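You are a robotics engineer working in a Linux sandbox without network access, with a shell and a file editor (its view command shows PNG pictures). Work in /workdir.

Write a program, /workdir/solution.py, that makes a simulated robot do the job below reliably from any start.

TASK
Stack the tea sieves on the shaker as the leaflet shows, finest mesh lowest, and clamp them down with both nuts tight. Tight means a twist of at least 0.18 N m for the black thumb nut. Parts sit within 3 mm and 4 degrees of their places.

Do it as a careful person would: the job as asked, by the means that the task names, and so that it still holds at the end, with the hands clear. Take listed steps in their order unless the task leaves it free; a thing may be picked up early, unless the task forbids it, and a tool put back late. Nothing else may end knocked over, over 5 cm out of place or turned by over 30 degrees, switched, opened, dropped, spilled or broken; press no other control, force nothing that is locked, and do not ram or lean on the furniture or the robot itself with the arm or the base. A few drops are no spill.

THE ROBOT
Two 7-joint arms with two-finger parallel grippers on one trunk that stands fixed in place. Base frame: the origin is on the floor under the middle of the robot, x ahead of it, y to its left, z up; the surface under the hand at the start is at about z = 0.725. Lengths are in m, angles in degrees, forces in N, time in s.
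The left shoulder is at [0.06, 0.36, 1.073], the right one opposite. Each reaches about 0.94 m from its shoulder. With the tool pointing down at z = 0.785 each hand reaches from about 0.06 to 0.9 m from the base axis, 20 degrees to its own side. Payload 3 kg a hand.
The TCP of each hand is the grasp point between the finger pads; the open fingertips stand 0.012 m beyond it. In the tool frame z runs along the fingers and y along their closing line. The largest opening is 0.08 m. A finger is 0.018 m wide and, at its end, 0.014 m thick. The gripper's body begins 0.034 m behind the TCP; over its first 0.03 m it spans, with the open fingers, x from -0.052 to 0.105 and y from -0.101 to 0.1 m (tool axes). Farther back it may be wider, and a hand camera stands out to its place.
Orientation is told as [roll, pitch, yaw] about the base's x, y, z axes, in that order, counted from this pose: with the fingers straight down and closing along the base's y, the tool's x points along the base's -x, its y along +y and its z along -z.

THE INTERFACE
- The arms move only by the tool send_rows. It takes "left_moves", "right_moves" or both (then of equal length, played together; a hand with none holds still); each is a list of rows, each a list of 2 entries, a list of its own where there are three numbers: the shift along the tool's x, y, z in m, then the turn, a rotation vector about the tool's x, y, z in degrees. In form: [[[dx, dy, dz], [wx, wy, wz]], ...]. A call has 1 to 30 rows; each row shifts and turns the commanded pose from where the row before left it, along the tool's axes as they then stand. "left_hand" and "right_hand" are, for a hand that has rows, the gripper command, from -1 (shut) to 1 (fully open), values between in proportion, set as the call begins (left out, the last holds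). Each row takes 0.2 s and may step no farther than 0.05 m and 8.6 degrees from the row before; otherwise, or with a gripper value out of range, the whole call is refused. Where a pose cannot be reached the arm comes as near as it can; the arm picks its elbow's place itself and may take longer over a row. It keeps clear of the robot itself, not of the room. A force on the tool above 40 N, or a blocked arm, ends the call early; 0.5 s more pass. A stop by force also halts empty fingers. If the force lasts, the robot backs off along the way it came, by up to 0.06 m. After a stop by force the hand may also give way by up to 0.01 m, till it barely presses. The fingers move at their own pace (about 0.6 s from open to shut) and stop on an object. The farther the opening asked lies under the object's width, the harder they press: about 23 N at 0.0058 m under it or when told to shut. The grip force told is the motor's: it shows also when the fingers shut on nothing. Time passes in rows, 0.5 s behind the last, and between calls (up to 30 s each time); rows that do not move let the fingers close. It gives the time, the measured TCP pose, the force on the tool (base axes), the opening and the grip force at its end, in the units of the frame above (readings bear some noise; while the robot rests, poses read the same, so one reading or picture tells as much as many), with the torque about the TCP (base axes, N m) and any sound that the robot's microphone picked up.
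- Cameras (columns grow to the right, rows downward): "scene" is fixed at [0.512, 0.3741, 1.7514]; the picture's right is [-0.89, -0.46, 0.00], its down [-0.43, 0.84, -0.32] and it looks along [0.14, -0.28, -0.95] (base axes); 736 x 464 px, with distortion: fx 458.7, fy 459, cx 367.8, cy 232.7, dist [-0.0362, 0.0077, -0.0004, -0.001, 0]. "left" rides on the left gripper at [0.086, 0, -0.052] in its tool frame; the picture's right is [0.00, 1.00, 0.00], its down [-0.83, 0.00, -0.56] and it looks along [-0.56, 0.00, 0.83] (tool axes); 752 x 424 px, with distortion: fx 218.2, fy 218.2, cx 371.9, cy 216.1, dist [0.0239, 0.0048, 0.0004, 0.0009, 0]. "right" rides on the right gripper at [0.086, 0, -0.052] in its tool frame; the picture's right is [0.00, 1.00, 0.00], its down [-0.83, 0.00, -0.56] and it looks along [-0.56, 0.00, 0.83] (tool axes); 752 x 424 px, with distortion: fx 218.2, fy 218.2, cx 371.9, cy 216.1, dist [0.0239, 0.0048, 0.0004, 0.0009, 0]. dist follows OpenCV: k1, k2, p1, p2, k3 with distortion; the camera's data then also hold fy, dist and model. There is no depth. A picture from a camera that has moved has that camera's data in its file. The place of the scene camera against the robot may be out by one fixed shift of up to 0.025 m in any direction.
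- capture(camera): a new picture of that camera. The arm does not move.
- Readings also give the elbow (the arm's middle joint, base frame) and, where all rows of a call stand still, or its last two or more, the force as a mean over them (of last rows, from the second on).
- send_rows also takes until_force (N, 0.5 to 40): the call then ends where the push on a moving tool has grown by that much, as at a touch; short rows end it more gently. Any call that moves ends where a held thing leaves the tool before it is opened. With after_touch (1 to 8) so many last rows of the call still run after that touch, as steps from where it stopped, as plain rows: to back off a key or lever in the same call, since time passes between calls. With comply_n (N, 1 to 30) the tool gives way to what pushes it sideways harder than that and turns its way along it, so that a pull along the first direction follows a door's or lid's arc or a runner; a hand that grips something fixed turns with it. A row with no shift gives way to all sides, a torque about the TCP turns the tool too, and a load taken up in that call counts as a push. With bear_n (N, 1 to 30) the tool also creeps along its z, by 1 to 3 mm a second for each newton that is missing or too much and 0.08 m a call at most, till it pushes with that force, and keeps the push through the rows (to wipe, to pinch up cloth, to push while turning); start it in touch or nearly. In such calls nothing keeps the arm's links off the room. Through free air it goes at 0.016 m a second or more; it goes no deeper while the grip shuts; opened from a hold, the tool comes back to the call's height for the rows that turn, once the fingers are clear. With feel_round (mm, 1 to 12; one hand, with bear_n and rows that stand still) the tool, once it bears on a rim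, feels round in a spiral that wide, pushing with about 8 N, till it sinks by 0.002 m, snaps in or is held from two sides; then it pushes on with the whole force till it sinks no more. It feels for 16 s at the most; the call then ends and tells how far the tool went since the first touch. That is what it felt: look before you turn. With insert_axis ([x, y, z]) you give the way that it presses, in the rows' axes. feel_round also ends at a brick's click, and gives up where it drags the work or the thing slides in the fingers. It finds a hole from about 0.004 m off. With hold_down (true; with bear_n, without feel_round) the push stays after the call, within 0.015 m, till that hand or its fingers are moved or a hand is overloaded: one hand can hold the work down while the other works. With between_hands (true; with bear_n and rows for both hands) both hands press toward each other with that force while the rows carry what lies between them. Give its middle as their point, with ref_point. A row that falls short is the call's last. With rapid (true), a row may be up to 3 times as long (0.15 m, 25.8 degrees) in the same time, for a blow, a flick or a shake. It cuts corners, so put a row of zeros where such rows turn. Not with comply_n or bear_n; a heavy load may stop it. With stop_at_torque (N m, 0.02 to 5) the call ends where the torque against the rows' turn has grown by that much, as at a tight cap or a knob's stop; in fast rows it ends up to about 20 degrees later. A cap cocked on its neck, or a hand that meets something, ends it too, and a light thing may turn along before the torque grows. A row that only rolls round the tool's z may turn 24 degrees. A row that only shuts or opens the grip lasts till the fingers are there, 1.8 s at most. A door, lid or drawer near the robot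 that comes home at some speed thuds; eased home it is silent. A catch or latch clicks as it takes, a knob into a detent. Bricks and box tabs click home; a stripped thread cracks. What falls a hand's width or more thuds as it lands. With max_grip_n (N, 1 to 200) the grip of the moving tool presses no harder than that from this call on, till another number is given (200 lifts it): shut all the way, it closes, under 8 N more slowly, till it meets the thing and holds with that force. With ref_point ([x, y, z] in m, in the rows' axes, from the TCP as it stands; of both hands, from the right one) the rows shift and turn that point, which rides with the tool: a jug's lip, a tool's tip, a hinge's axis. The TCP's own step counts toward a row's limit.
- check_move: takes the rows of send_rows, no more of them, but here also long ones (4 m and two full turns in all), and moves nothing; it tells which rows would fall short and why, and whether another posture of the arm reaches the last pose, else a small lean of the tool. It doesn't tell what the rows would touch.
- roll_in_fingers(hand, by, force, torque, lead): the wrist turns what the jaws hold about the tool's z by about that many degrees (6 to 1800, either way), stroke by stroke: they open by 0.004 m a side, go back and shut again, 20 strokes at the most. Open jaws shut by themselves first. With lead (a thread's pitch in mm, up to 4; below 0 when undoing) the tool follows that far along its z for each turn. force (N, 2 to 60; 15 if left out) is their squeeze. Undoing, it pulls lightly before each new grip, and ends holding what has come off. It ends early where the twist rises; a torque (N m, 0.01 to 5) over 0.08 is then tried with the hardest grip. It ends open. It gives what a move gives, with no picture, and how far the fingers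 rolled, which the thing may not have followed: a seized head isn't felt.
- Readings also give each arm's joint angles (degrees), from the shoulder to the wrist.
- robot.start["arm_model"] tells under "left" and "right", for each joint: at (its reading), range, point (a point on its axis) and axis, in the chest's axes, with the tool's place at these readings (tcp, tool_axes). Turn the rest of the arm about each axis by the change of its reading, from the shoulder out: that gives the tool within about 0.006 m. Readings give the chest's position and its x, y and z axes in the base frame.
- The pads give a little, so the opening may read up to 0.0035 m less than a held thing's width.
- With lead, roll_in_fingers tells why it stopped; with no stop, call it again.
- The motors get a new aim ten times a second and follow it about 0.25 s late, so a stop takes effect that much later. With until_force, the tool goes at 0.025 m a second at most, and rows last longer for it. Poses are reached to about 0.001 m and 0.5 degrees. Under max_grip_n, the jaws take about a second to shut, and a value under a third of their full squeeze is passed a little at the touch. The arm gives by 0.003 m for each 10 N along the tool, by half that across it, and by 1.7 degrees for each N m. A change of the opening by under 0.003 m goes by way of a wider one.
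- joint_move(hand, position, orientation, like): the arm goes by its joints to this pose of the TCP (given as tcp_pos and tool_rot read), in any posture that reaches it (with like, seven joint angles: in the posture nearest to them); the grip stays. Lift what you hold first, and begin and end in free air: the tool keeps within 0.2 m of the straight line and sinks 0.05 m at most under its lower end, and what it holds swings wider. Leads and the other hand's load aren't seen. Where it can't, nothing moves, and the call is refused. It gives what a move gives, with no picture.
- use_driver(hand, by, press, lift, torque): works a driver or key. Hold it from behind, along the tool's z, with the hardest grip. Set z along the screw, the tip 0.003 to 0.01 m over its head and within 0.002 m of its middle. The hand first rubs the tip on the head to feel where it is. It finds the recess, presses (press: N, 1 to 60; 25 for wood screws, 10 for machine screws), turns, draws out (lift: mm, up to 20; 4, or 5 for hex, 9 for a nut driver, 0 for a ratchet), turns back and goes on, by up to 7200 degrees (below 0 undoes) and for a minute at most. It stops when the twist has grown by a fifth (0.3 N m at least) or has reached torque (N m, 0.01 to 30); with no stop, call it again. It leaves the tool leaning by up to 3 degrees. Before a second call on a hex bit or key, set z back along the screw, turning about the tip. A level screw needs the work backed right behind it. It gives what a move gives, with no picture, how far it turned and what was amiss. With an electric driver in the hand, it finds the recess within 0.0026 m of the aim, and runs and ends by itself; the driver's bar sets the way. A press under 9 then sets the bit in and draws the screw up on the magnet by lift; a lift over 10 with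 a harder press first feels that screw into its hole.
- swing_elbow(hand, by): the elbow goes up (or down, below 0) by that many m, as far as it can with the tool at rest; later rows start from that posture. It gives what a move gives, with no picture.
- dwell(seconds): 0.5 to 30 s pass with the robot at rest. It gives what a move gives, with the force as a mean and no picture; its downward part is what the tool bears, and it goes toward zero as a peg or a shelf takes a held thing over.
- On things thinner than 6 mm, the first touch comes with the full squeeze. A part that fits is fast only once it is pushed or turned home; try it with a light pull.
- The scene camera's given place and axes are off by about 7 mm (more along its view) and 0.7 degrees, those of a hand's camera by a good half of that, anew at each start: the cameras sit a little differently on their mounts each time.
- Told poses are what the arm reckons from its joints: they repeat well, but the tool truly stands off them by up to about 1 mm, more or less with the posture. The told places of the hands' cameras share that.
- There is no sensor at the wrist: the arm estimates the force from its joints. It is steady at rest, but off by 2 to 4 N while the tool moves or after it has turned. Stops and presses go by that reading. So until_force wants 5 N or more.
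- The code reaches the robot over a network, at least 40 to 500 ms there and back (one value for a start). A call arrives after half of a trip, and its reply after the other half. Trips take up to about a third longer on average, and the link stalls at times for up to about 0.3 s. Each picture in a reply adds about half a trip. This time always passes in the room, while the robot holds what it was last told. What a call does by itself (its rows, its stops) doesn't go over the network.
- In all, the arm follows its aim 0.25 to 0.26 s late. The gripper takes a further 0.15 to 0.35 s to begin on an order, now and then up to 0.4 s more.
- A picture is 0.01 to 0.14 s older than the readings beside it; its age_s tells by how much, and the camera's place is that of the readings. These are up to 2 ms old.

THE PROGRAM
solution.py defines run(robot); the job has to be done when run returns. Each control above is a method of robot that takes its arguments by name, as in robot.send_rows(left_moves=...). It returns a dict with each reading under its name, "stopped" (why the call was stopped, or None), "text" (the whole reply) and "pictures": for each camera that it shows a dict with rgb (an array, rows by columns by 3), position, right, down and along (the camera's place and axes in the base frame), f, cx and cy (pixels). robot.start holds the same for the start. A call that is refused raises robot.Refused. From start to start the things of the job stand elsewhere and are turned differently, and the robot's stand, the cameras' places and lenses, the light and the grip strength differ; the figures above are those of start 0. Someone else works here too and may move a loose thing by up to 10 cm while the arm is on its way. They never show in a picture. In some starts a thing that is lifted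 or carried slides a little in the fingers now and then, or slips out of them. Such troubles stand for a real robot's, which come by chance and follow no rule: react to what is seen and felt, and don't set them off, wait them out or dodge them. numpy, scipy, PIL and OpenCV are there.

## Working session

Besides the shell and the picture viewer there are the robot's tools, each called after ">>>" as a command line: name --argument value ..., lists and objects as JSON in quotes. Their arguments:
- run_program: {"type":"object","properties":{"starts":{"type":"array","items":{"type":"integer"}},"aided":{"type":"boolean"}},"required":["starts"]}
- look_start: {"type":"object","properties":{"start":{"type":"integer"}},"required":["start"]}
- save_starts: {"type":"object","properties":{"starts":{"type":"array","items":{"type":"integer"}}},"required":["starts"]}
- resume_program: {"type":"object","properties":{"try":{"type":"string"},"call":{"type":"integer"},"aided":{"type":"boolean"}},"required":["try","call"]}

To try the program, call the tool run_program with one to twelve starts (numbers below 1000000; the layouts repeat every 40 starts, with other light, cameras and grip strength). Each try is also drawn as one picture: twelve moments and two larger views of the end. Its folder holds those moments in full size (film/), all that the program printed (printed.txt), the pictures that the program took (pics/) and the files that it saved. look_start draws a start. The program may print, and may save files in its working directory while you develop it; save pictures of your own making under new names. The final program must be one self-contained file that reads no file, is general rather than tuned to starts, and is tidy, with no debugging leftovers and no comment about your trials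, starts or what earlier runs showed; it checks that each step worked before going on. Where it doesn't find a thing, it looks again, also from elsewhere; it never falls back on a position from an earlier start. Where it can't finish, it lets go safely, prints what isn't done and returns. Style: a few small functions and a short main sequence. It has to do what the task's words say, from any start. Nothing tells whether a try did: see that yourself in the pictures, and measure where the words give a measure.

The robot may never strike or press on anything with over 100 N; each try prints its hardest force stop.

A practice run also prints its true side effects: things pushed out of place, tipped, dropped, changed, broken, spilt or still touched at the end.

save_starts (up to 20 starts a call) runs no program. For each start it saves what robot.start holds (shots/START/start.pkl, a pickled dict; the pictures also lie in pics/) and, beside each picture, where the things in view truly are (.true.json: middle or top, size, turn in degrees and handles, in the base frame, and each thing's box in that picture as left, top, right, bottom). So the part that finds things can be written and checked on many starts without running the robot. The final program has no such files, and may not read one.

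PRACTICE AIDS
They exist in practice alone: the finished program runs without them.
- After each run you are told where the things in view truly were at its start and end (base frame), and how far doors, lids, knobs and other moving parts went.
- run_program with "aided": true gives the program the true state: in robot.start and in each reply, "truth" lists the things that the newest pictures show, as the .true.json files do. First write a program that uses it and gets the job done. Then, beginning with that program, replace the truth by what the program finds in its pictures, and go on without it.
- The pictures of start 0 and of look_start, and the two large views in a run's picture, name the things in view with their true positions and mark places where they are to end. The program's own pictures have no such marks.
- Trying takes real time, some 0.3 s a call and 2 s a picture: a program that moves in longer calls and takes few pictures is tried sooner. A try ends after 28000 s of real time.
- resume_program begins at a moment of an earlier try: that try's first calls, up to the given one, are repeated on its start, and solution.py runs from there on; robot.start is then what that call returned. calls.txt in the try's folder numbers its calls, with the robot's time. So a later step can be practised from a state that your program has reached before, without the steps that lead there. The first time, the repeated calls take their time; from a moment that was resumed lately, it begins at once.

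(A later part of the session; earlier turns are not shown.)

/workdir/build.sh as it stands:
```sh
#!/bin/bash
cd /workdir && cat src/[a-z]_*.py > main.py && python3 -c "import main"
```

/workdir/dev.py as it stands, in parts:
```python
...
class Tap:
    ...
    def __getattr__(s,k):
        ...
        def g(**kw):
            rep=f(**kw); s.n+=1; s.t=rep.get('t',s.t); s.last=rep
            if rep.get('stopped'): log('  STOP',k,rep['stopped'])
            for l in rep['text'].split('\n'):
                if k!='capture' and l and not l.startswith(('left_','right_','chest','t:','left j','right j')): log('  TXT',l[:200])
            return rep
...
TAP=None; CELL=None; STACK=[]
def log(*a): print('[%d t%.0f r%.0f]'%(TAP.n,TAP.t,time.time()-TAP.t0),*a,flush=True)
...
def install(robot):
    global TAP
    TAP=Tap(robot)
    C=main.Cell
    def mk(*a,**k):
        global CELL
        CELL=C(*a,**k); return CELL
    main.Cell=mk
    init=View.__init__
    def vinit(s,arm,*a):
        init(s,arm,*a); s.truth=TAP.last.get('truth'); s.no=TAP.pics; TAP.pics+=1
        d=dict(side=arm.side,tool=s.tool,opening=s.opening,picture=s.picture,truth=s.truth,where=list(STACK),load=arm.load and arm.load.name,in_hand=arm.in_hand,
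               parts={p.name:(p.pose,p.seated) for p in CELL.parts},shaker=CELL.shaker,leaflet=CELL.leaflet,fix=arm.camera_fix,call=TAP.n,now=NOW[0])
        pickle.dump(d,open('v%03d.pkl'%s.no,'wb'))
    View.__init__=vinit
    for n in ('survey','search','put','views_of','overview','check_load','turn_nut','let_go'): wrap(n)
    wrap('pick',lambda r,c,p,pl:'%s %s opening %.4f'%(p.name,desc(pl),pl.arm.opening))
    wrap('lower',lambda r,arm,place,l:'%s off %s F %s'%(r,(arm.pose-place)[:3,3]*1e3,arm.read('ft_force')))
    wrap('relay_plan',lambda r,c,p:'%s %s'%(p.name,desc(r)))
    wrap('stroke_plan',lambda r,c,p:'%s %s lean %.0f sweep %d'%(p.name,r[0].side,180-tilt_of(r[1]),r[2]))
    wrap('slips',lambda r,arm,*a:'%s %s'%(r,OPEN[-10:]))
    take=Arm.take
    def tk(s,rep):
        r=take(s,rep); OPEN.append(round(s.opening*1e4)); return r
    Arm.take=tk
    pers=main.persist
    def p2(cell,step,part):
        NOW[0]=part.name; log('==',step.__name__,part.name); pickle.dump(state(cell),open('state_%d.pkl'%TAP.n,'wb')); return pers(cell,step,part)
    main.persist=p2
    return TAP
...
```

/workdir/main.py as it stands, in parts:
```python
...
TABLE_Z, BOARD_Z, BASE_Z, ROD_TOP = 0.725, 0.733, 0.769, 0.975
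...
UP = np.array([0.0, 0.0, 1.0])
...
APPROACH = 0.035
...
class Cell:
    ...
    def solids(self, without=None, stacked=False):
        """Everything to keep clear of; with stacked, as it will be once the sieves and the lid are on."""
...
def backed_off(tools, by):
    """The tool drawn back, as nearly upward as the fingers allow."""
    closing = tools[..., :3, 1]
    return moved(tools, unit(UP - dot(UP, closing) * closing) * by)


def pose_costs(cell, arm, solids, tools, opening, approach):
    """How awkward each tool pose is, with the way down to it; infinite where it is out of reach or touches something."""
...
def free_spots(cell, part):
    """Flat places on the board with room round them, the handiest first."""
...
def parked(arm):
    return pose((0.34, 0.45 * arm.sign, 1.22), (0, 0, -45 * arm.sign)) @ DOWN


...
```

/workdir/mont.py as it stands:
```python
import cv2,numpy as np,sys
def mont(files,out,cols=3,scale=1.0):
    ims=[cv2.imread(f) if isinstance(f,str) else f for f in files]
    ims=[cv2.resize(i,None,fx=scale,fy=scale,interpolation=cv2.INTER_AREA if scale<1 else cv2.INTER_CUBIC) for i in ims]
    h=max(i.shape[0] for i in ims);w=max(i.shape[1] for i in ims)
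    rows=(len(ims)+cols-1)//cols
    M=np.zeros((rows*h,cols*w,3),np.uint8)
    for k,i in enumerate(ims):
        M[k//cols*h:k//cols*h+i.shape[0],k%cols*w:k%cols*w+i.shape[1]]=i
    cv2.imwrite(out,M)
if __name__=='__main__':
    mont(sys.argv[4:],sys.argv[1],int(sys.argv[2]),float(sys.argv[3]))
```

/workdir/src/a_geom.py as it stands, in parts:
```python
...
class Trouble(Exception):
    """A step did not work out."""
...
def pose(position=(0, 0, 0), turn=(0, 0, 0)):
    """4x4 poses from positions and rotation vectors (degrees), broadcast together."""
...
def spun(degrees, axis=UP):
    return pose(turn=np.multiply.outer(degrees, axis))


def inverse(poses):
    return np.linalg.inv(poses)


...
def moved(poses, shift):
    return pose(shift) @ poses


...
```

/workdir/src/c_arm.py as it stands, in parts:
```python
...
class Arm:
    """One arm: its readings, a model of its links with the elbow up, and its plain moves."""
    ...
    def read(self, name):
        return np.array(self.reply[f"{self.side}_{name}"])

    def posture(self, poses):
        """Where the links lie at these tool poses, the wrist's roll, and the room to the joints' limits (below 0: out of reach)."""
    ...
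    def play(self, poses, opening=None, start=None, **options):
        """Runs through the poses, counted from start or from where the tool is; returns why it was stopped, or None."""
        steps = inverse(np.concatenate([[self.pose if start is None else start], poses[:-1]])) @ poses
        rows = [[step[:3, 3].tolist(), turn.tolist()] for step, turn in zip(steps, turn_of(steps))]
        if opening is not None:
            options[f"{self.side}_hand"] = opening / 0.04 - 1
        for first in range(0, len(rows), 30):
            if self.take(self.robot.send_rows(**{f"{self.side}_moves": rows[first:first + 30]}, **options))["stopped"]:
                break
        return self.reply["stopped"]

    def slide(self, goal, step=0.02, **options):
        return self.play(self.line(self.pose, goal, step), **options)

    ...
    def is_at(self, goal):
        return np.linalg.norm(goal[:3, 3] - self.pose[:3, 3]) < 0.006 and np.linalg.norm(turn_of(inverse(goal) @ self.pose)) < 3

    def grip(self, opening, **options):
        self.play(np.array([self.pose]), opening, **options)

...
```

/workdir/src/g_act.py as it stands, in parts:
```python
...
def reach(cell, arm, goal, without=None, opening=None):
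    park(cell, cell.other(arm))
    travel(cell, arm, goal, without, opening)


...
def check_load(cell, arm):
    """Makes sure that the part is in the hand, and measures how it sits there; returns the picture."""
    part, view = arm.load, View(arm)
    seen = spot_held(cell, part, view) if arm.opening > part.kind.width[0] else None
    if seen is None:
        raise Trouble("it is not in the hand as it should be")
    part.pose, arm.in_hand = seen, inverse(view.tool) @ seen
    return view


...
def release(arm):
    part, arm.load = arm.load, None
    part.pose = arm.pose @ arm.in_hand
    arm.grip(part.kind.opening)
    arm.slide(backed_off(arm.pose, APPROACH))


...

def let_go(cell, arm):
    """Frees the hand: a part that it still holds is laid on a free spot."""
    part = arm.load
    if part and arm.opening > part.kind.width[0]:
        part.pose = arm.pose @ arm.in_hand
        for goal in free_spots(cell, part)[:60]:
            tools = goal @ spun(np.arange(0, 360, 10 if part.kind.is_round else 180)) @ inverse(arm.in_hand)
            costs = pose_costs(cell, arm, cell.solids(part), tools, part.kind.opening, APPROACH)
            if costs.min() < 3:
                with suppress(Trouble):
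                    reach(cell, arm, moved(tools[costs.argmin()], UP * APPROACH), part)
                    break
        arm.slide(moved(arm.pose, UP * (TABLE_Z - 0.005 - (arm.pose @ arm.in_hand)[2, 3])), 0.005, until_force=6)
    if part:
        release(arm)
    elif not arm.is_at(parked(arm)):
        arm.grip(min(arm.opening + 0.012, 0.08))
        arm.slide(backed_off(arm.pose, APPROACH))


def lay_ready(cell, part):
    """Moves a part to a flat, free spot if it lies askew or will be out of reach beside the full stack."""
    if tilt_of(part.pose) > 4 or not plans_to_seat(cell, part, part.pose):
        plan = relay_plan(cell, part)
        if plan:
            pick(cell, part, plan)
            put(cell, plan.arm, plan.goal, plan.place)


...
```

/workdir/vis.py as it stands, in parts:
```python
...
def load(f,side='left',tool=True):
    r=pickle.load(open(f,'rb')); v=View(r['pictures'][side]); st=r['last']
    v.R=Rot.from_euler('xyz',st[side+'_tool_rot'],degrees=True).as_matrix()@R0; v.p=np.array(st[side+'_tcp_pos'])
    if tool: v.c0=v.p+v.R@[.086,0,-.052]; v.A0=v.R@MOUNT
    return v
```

```bash
cd /workdir; grep -v "stops so far" runs/019_start1/printed.txt | cut -c1-170
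```

```text
[6 t6 r9] find pan [0.475, -0.37, 0.752] 0
[6 t6 r9] find blue sieve [0.62, -0.37, 0.752] 0
[6 t6 r9] find green sieve [0.72, 0.242, 0.75] 7
[6 t6 r9] find yellow sieve [0.4, 0.27, 0.75] 8
[6 t6 r9] find red sieve [0.62, -0.24, 0.752] 0
[6 t6 r9] find lid [0.475, -0.235, 0.747] 0
[6 t6 r9] find clamp bar [0.395, -0.033, 0.737] 14
[6 t6 r9] find left nut [0.575, 0.388, 0.733] 0
[6 t6 r9] find right nut [0.712, 0.13, 0.734] 9
[15 t20 r29]   TXT left hand out of reach, approached as far as the arm can: row 1
[18 t24 r33]   TXT left hand out of reach, approached as far as the arm can: row 1
[21 t30 r38]   TXT right hand out of reach, approached as far as the arm can: row 1
[29 t45 r56]   TXT right hand out of reach, approached as far as the arm can: row 1
[31 t47 r59] find pan [0.475, -0.37, 0.752] 0
[31 t47 r59] find blue sieve [0.62, -0.37, 0.752] 0
[31 t47 r59] find green sieve [0.72, 0.242, 0.75] 7
[31 t47 r59] find yellow sieve [0.4, 0.27, 0.75] 8
[31 t47 r59] find red sieve [0.62, -0.24, 0.752] 0
[31 t47 r59] find lid [0.475, -0.235, 0.747] 0
[31 t47 r59] find clamp bar [0.395, -0.033, 0.737] 14
[31 t47 r59] find left nut [0.575, 0.388, 0.733] 0
[31 t47 r59] find right nut [0.712, 0.13, 0.734] 9
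[31 t47 r59] == lay_ready right nut
[31 t47 r61] relay_plan right nut l c1.9 t17/10 goal [ 0.446 -0.06   0.733] cpu 2.0
[32 t50 r64]   TXT right hand out of reach, approached as far as the arm can: row 1
[36 t61 r76] near right nut shift [0. 0. 0.] tilt true 9 guess 9.0 [0.712, 0.13, 0.734]
[41 t67 r84] near right nut shift [ 0.  -0.5  0.9] tilt true 10 guess 9.0 [0.716, 0.127, 0.77]
[41 t67 r84] pick right nut l c1.9 t17/10 goal [ 0.446 -0.06   0.733] opening 0.0302 cpu 0.1
[44 t74 r95]   TXT left hand out of reach, approached as far as the arm can: row 1
[46 t75 r98] near right nut shift [-0.9  0.6 -0.6] tilt true 1 guess 0.2 [0.445, -0.059, 0.776]
[49 t78 r103]   STOP send_rows stopped in row 5 (left hand): the force on the tool changed by as much as was asked; the commanded pose now lies on the row's line, as far 
[49 t78 r103]   TXT stopped in row 5 (left hand): the force on the tool changed by as much as was asked; the commanded pose now lies on the row's line, as far along as th
[49 t78 r103] lower True off [-0.4098  0.0513  0.1016] F [ 0.1 -0.1 -0.8] cpu 0.0
[52 t81 r107] near right nut shift [ 0.4 -0.1 -0.1] tilt true 0 guess 0.3 [0.446, -0.06, 0.741]
[52 t81 r107] == lay_ready left nut
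[52 t81 r107] == lay_ready clamp bar
[52 t81 r109] relay_plan clamp bar l c0.7 t14/0 goal [0.426 0.1   0.733] cpu 1.6
[53 t84 r111]   TXT left hand out of reach, approached as far as the arm can: row 1
[55 t88 r116] near clamp bar shift [-0. -0.  0.] tilt true 14 guess 14.0 [0.395, -0.033, 0.737]
[60 t92 r124] near clamp bar shift [-0.2 -0.3  0.2] tilt true 14 guess 14.0 [0.387, -0.032, 0.771]
[60 t92 r124] pick clamp bar l c0.7 t14/0 goal [0.426 0.1   0.733] opening 0.0278 cpu 0.0
[62 t94 r128] near clamp bar shift [ 0.2  0.4 -0.1] tilt true 0 guess 0.1 [0.426, 0.1, 0.79]
[64 t96 r131]   STOP send_rows stopped in row 1 (left hand): the held thing left the tool; the commanded pose is now the measured one
[64 t96 r131]   TXT stopped in row 1 (left hand): the held thing left the tool; the commanded pose is now the measured one
[65 t99 r133]   STOP send_rows stopped in row 9 (left hand): the force on the tool changed by as much as was asked; the commanded pose now lies on the row's line, as far 
[65 t99 r133]   TXT stopped in row 9 (left hand): the force on the tool changed by as much as was asked; the commanded pose now lies on the row's line, as far along as th
[67 t104 r148]   STOP send_rows stopped in row 3 (left hand): the force on the tool passed its limit at 40 N (the readings are from after the stop); the commanded pose is
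[67 t104 r148]   TXT the left tool went since the first touch: [0.0017, 0.0044, 0.0]
[67 t104 r148]   TXT stopped in row 3 (left hand): the force on the tool passed its limit at 40 N (the readings are from after the stop); the commanded pose is now the me
[67 t104 r148] lower False off [2.0917 4.7116 4.9999] F [ 1.1 -0.6  0.5] cpu 0.0
[69 t106 r151]   TXT left hand out of reach, approached as far as the arm can: row 1
clamp bar: it is not in the hand as it should be
[76 t114 r160]   TXT left hand out of reach, approached as far as the arm can: row 1
[78 t117 r165] find clamp bar [0.427, 0.104, 0.738] 0
[78 t117 r165] == seat pan
[81 t124 r172] near pan shift [0. 0. 0.] tilt true 0 guess 0.0 [0.475, -0.37, 0.752]
[86 t130 r181] near pan shift [-1.3  1.3 -0. ] tilt true 0 guess 0.2 [0.474, -0.37, 0.787]
[86 t130 r181] pick pan r c-0.0 t0/0 goal [ 0.6   -0.06   0.769] opening 0.0032 cpu 0.1
[88 t134 r188]   TXT right hand out of reach, approached as far as the arm can: row 1
[90 t135 r192] near pan shift [ 0.2  0.2 -0.3] tilt true 0 guess 0.1 [0.6, -0.06, 0.821]
[92 t138 r197]   STOP send_rows stopped in row 5 (right hand): the force on the tool changed by as much as was asked; the commanded pose now lies on the row's line, as fa
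[92 t138 r197]   TXT stopped in row 5 (right hand): the force on the tool changed by as much as was asked; the commanded pose now lies on the row's line, as far along as 
[92 t138 r197] lower True off [ 0.6171  0.6967 -0.612 ] F [-0.1  0.6 -0.9] cpu 0.0
[95 t140 r200] near pan shift [-0.6 -0.7  0.6] tilt true 0 guess 0.0 [0.6, -0.06, 0.788]
[95 t140 r200] == seat blue sieve
[96 t142 r201]   TXT right hand out of reach, approached as far as the arm can: row 1
[100 t147 r208] near blue sieve shift [0. 0. 0.] tilt true 0 guess 0.0 [0.62, -0.37, 0.752]
[105 t152 r217] near blue sieve shift [-1.2 -1.   0.1] tilt true 0 guess 0.2 [0.618, -0.37, 0.787]
[105 t152 r217] pick blue sieve r c-0.1 t0/0 goal [ 0.6   -0.06   0.799] opening 0.0041 cpu 0.1
[109 t158 r226] near blue sieve shift [0.7 0.3 0.2] tilt true 0 guess 0.4 [0.6, -0.06, 0.85]
[112 t161 r232]   STOP send_rows stopped in row 4 (right hand): the force on the tool changed by as much as was asked; the commanded pose now lies on the row's line, as f
[112 t161 r232]   TXT stopped in row 4 (right hand): the force on the tool changed by as much as was asked; the commanded pose now lies on the row's line, as far along as
[112 t161 r232] lower True off [0.5171 0.1664 0.3546] F [ 0.8 -0.1 -0.8] cpu 0.0
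[115 t163 r236] near blue sieve shift [-0.5  0.1 -0.4] tilt true 0 guess 0.1 [0.6, -0.06, 0.818]
[115 t163 r236] == seat green sieve
[118 t170 r243]   TXT left hand out of reach, approached as far as the arm can: row 1
[120 t174 r247] near green sieve shift [0. 0. 0.] tilt true 7 guess 7.0 [0.72, 0.242, 0.75]
[125 t179 r255] near green sieve shift [-0.   0.2 -0.1] tilt true 7 guess 7.1 [0.722, 0.245, 0.784]
[125 t179 r255] pick green sieve l c0.2 t7/0 goal [ 0.6   -0.06   0.829] opening 0.0043 cpu 0.1
[128 t185 r266] near green sieve shift [-0.9 -0.4 -0.2] tilt true 0 guess 0.2 [0.599, -0.061, 0.881]
[131 t189 r273]   STOP send_rows stopped in row 5 (left hand): the force on the tool changed by as much as was asked; the commanded pose now lies on the row's line, as fa
[131 t189 r273]   TXT stopped in row 5 (left hand): the force on the tool changed by as much as was asked; the commanded pose now lies on the row's line, as far along as 
[131 t189 r273] lower True off [-0.3747  0.0616 -0.0962] F [ 0.4 -0.4  1.5] cpu 0.0
[134 t191 r279] near green sieve shift [ 0.3  0.1 -0. ] tilt true 0 guess 0.1 [0.6, -0.06, 0.848]
[134 t191 r279] == seat yellow sieve
[138 t202 r290] near yellow sieve shift [0. 0. 0.] tilt true 8 guess 8.0 [0.4, 0.27, 0.75]
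[143 t208 r297] near yellow sieve shift [-0.9  0.2  1.8] tilt true 9 guess 7.9 [0.396, 0.267, 0.786]
[143 t208 r297] pick yellow sieve r c0.3 t8/0 goal [ 0.6   -0.06   0.859] opening 0.0029 cpu 0.1
[144 t209 r300]   TXT right hand out of reach, approached as far as the arm can: row 1
[147 t213 r308] near yellow sieve shift [ 0.6 -1.1 -4.4] tilt true 2 guess 0.2 [0.6, -0.06, 0.907]
[150 t217 r315]   STOP send_rows stopped in row 5 (right hand): the force on the tool changed by as much as was asked; the commanded pose now lies on the row's line, as f
[150 t217 r315]   TXT stopped in row 5 (right hand): the force on the tool changed by as much as was asked; the commanded pose now lies on the row's line, as far along as
[150 t217 r315] lower True off [0.1467 0.2407 0.0755] F [-1.5 -0.2 -1.2] cpu 0.0
[153 t219 r319] near yellow sieve shift [-0.2  0.8 -0.2] tilt true 0 guess 0.2 [0.6, -0.059, 0.878]
[153 t219 r319] == seat red sieve
[158 t226 r328] near red sieve shift [0. 0. 0.] tilt true 0 guess 0.0 [0.62, -0.24, 0.752]
[163 t232 r335] near red sieve shift [-1.  -0.4 -0.1] tilt true 0 guess 0.2 [0.619, -0.24, 0.787]
[163 t232 r335] pick red sieve r c-0.0 t0/0 goal [ 0.6   -0.06   0.889] opening 0.0046 cpu 0.2
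[167 t237 r344] near red sieve shift [-0.1 -0.4 -0.8] tilt true 0 guess 0.2 [0.6, -0.061, 0.941]
[169 t240 r350]   STOP send_rows stopped in row 4 (right hand): the force on the tool changed by as much as was asked; the commanded pose now lies on the row's line, as f
[169 t240 r350]   TXT stopped in row 4 (right hand): the force on the tool changed by as much as was asked; the commanded pose now lies on the row's line, as far along as
[169 t240 r350] lower True off [ 0.5647 -0.0935 -0.9771] F [-0.3 -1.4  1.7] cpu 0.0
[172 t243 r355] near red sieve shift [0.4 0.2 0.8] tilt true 0 guess 0.2 [0.601, -0.06, 0.908]
[172 t243 r355] == seat lid
[177 t249 r360] near lid shift [0. 0. 0.] tilt true 0 guess 0.0 [0.475, -0.235, 0.747]
[182 t254 r369] near lid shift [-0.2  0.8  0.8] tilt true 0 guess 0.1 [0.475, -0.235, 0.782]
[182 t254 r369] pick lid r c-0.0 t0/0 goal [ 0.6   -0.06   0.919] opening 0.0394 cpu 0.1
[183 t257 r374]   STOP send_rows stopped in row 8 (right hand): the held thing left the tool; the commanded pose is now the measured one
[183 t257 r374]   TXT heard: thud
[183 t257 r374]   TXT stopped in row 8 (right hand): the held thing left the tool; the commanded pose is now the measured one
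lid: stopped in row 8 (right hand): the held thing left the tool; the commanded pose is now the measured one
[189 t265 r383] find lid [0.449, -0.143, 0.747] 0
[191 t267 r386] near lid shift [0. 0. 0.] tilt true 0 guess 0.0 [0.449, -0.143, 0.747]
[196 t272 r395] near lid shift [ 0.2 -0.   0.9] tilt true 0 guess 0.1 [0.449, -0.143, 0.782]
[196 t272 r395] pick lid r c-0.0 t0/0 goal [ 0.6   -0.06   0.919] opening 0.0394 cpu 0.0
[199 t276 r400] near lid shift [-0.1  0.5 -0.7] tilt true 0 guess 0.2 [0.6, -0.059, 0.966]
[202 t280 r408]   STOP send_rows stopped in row 4 (right hand): the force on the tool changed by as much as was asked; the commanded pose now lies on the row's line, as f
[202 t280 r408]   TXT stopped in row 4 (right hand): the force on the tool changed by as much as was asked; the commanded pose now lies on the row's line, as far along as
[202 t280 r408] lower True off [-0.3794  0.0589 -0.2018] F [1.1 0.1 0.7] cpu 0.0
[205 t282 r414] near lid shift [ 0.4 -0.  -0.3] tilt true 0 guess 0.3 [0.6, -0.06, 0.933]
[205 t282 r414] == seat clamp bar
[207 t287 r418]   TXT left hand out of reach, approached as far as the arm can: row 1
[210 t292 r424] near clamp bar shift [0. 0. 0.] tilt true 0 guess 0.0 [0.427, 0.104, 0.738]
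[215 t298 r433] near clamp bar shift [ 0.4 -0.5  0.4] tilt true 0 guess 0.1 [0.427, 0.104, 0.773]
[215 t298 r433] pick clamp bar l c0.8 t0/0 goal [ 0.6   -0.06   0.948] opening 0.0278 cpu 0.1
[218 t302 r441] near clamp bar shift [ 0.2 -0.4 -1.3] tilt true 0 guess 0.2 [0.601, -0.06, 1.004]
[221 t307 r451]   STOP send_rows stopped in row 9 (left hand): the force on the tool changed by as much as was asked; the commanded pose now lies on the row's line, as fa
[221 t307 r451]   TXT stopped in row 9 (left hand): the force on the tool changed by as much as was asked; the commanded pose now lies on the row's line, as far along as 
[221 t307 r451] lower True off [-0.3998  0.0346 -0.7034] F [-0.6 -0.2  1.6] cpu 0.0
[224 t309 r456] near clamp bar shift [-0.6  0.   0.7] tilt true 0 guess 0.2 [0.599, -0.06, 0.953]
[224 t309 r456] == seat left nut
[229 t316 r466] near left nut shift [0. 0. 0.] tilt true 0 guess 0.0 [0.575, 0.388, 0.733]
[234 t321 r471] near left nut shift [ 0.3 -0.7 -0.1] tilt true 0 guess 0.0 [0.575, 0.387, 0.768]
[234 t321 r471] pick left nut l c-0.1 t0/0 goal [0.6   0.016 0.965] opening 0.0302 cpu 0.1
[236 t325 r476] near left nut shift [-0.4 -0.4 -0.4] tilt true 0 guess 0.2 [0.599, 0.016, 1.008]
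[238 t328 r482]   STOP send_rows stopped in row 5 (left hand): the force on the tool changed by as much as was asked; the commanded pose now lies on the row's line, as fa
[238 t328 r482]   TXT stopped in row 5 (left hand): the force on the tool changed by as much as was asked; the commanded pose now lies on the row's line, as far along as 
[238 t328 r482] lower True off [-0.2637 -0.3108 -0.1992] F [-0.8 -0.5  0.8] cpu 0.0
[241 t330 r487] near left nut shift [0.2 0.3 0.2] tilt true 0 guess 0.2 [0.6, 0.016, 0.973]
[241 t330 r487] == run_down left nut
[241 t330 r487] stroke_plan left nut left lean 0 sweep 280 cpu 0.1
[283 t419 r677] == seat right nut
[284 t421 r679]   TXT left hand out of reach, approached as far as the arm can: row 1
[286 t427 r683]   TXT right hand out of reach, approached as far as the arm can: row 1
[288 t431 r688] near right nut shift [0. 0. 0.] tilt true 0 guess 0.3 [0.446, -0.06, 0.741]
[293 t436 r696] near right nut shift [-0.   0.1 -0.2] tilt true 0 guess 0.3 [0.446, -0.061, 0.776]
[293 t436 r696] pick right nut r c0.1 t0/0 goal [ 0.6   -0.136  0.965] opening 0.0304 cpu 0.1
[296 t440 r704] near right nut shift [-0.1 -0.3  0.1] tilt true 1 guess 0.1 [0.6, -0.136, 1.008]
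[298 t443 r710]   STOP send_rows stopped in row 5 (right hand): the force on the tool changed by as much as was asked; the commanded pose now lies on the row's line, as f
[298 t443 r710]   TXT stopped in row 5 (right hand): the force on the tool changed by as much as was asked; the commanded pose now lies on the row's line, as far along as
[298 t443 r710] lower True off [0.1015 0.192  0.1001] F [-1.7 -0.7  1.5] cpu 0.0
[301 t446 r714] near right nut shift [-0.1 -0.2 -0.1] tilt true 0 guess 0.1 [0.6, -0.136, 0.973]
[301 t446 r714] == run_down right nut
[301 t446 r714] stroke_plan right nut right lean 0 sweep 280 cpu 0.1
[342 t533 r966] == tighten right nut
[342 t533 r967] stroke_plan right nut right lean 0 sweep 280 cpu 0.1
[362 t566 r1060] slips True [302, 302, 302, 310, 316, 313, 302, 304, 313, 313] cpu 0.0
[364 t568 r1065] == tighten left nut
[364 t568 r1065] stroke_plan left nut left lean 0 sweep 280 cpu 0.1
[386 t606 r1167] slips True [313, 307, 302, 310, 313, 310, 302, 307, 313, 316] cpu 0.0
[388 t608 r1171] == tighten right nut
[388 t608 r1171] stroke_plan right nut right lean 0 sweep 280 cpu 0.1
[389 t611 r1172]   TXT left hand out of reach, approached as far as the arm can: row 1
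[391 t617 r1180]   TXT right hand out of reach, approached as far as the arm can: row 1
[406 t639 r1236] slips True [313, 307, 304, 313, 316, 310, 302, 307, 313, 316] cpu 0.0
Done: the sieves are stacked and both nuts are tight.
```

View /workdir/runs/019_start1/film.png

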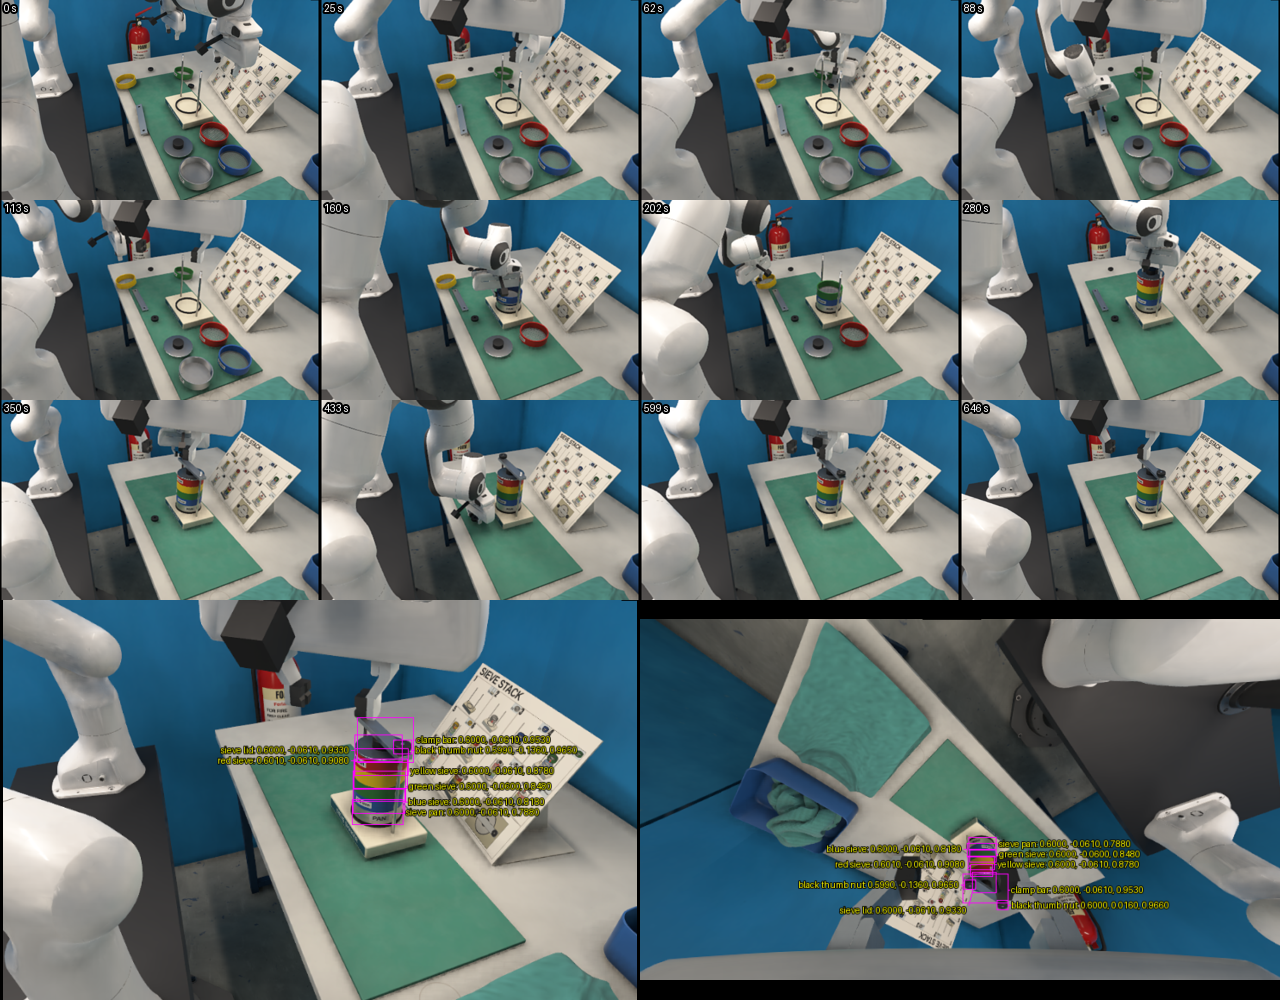

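```bash
cd /workdir; sed -n '12,24p;42,47p;62,76p' runs/019_start1/calls.txt | cut -c1-330
```

```text
12 15.7 s send_rows
13 19.1 s send_rows
14 19.3 s capture
15 20.5 s swing_elbow
16 22.4 s send_rows
17 22.6 s capture
18 23.8 s swing_elbow
19 25.0 s send_rows
20 29.4 s send_rows
21 30.5 s swing_elbow
22 35.0 s send_rows
23 35.2 s capture
24 38.6 s send_rows
42 69.6 s send_rows
43 72.6 s send_rows
44 73.7 s swing_elbow
45 74.7 s send_rows
46 74.8 s capture
47 75.9 s send_rows
62 94.4 s capture
63 95.5 s send_rows
64 96.3 s send_rows
65 98.7 s send_rows
66 99.9 s send_rows
67 104.3 s send_rows
68 105.3 s send_rows
69 106.2 s swing_elbow
70 107.2 s send_rows
71 107.3 s capture
72 108.6 s send_rows
73 109.6 s send_rows
74 112.6 s send_rows
75 112.9 s capture
76 114.0 s swing_elbow
```

```bash
cd /workdir; cat > show.py <<'EOF'
import pickle,sys,cv2,glob
from mont import mont
run=sys.argv[1]; ims=[]
for n in sys.argv[4:]:
    d=pickle.load(open(glob.glob(f'runs/{run}*/v{int(n):03d}.pkl')[0],'rb')); im=d['picture']['rgb'][:,:,::-1].copy()
    cv2.putText(im,f"{n} {d['side']} {d['now']} {'/'.join(d['where'])}",(5,415),0,.6,(0,255,255),2); ims.append(im)
mont(ims,'v/a.png',int(sys.argv[2]),float(sys.argv[3]))
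EOF
ls runs/019_start1/v*.pkl | wc -l; python3 show.py 019 2 1 0 1 2 3 4 5 6 7
```

```text
65
```

View /workdir/v/a.png

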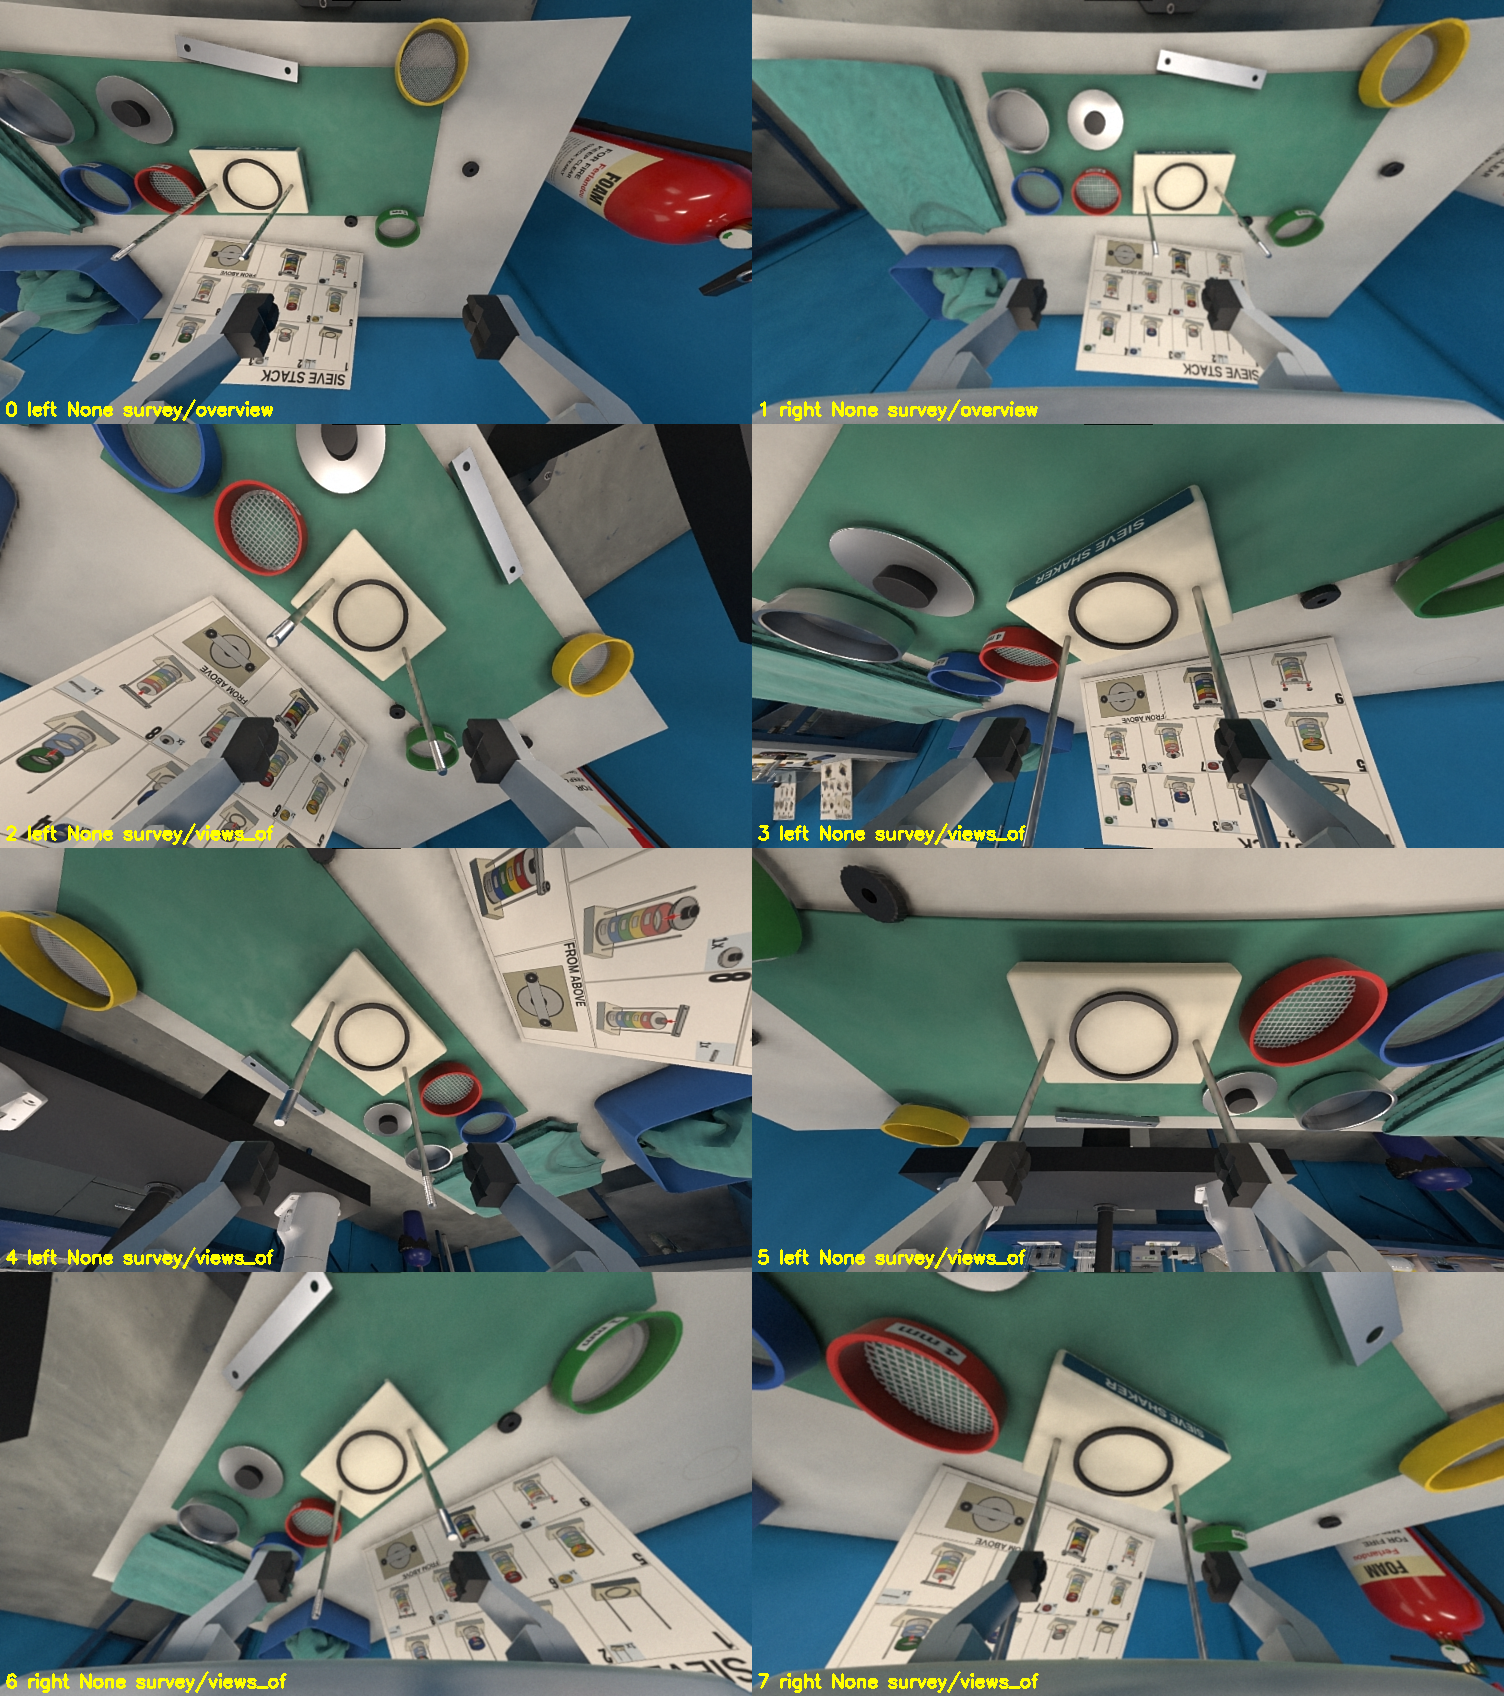

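```bash
cd /workdir; python3 - <<'EOF'
s=open('src/c_arm.py').read()
s=s.replace('''                break
        return self.reply["stopped"]
''','''                break
        if self.load and ("left the tool" in str(self.reply["stopped"]) or self.opening < self.load.kind.width[0]):
            self.load.pose, self.load = self.pose @ self.in_hand, None
            raise Trouble("it slipped out of the fingers")
        return self.reply["stopped"]
''')
open('src/c_arm.py','w').write(s)
s=open('src/g_act.py').read()
s=s.replace("spot_held(cell, part, view) if arm.opening > part.kind.width[0] else None","spot_held(cell, part, view)")
i=s.index('def let_go'); j=s.index('def lay_ready')
s=s[:i]+'''def set_aside(cell, arm):
    """Lays the load on a free spot, or failing that on what is under it."""
    part = arm.load
    for goal in free_spots(cell, part)[:60]:
        tools = goal @ spun(np.arange(0, 360, 10 if part.kind.is_round else 180)) @ inverse(arm.in_hand)
        costs = pose_costs(cell, arm, cell.solids(part), tools, part.kind.opening, APPROACH)
        if costs.min() < 3:
            with suppress(Trouble):
                reach(cell, arm, moved(tools[costs.argmin()], UP * APPROACH), part)
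            break
    if arm.load:
        arm.slide(moved(arm.pose, UP * (TABLE_Z - 0.005 - (arm.pose @ arm.in_hand)[2, 3])), 0.005, until_force=6)
        release(arm)


def let_go(cell, arm):
    """Frees the hand and draws it back."""
    with suppress(Trouble):
        if arm.load:
            set_aside(cell, arm)
        elif not arm.is_at(parked(arm)):
            if arm.read("gripper_force") > 5:
                arm.grip(arm.opening + 0.012)
            arm.slide(backed_off(arm.pose, 0.025))


'''+s[j:]
open('src/g_act.py','w').write(s)
s=open('dev.py').read()
s=s.replace("if rep.get('stopped'): log('  STOP',k,rep['stopped'])","if rep.get('stopped') and 'as much as was asked' not in rep['stopped']: log('  STOP',k,rep['stopped'][:110])")
s=s.replace("if k!='capture' and l and not l.startswith(('left_','right_','chest','t:','left j','right j'))","if k not in('capture','swing_elbow') and l and not l.startswith(('left_','right_','chest','t:','left j','right j','stop'))")
s=s.replace("    take=Arm.take\n","""    re_=Arm.raise_elbow
    def re2(s):
        e0=s.read('elbow')-s.posture(s.pose).elbow; n=TAP.n; re_(s)
        if TAP.n>n: log('  elbow',s.side,e0.round(3),'->',(s.read('elbow')-s.posture(s.pose).elbow).round(3),s.pose[:3,3].round(2))
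    Arm.raise_elbow=re2
    take=Arm.take
""")
open('dev.py','w').write(s)
EOF
./build.sh
```

```text
(no output)
```

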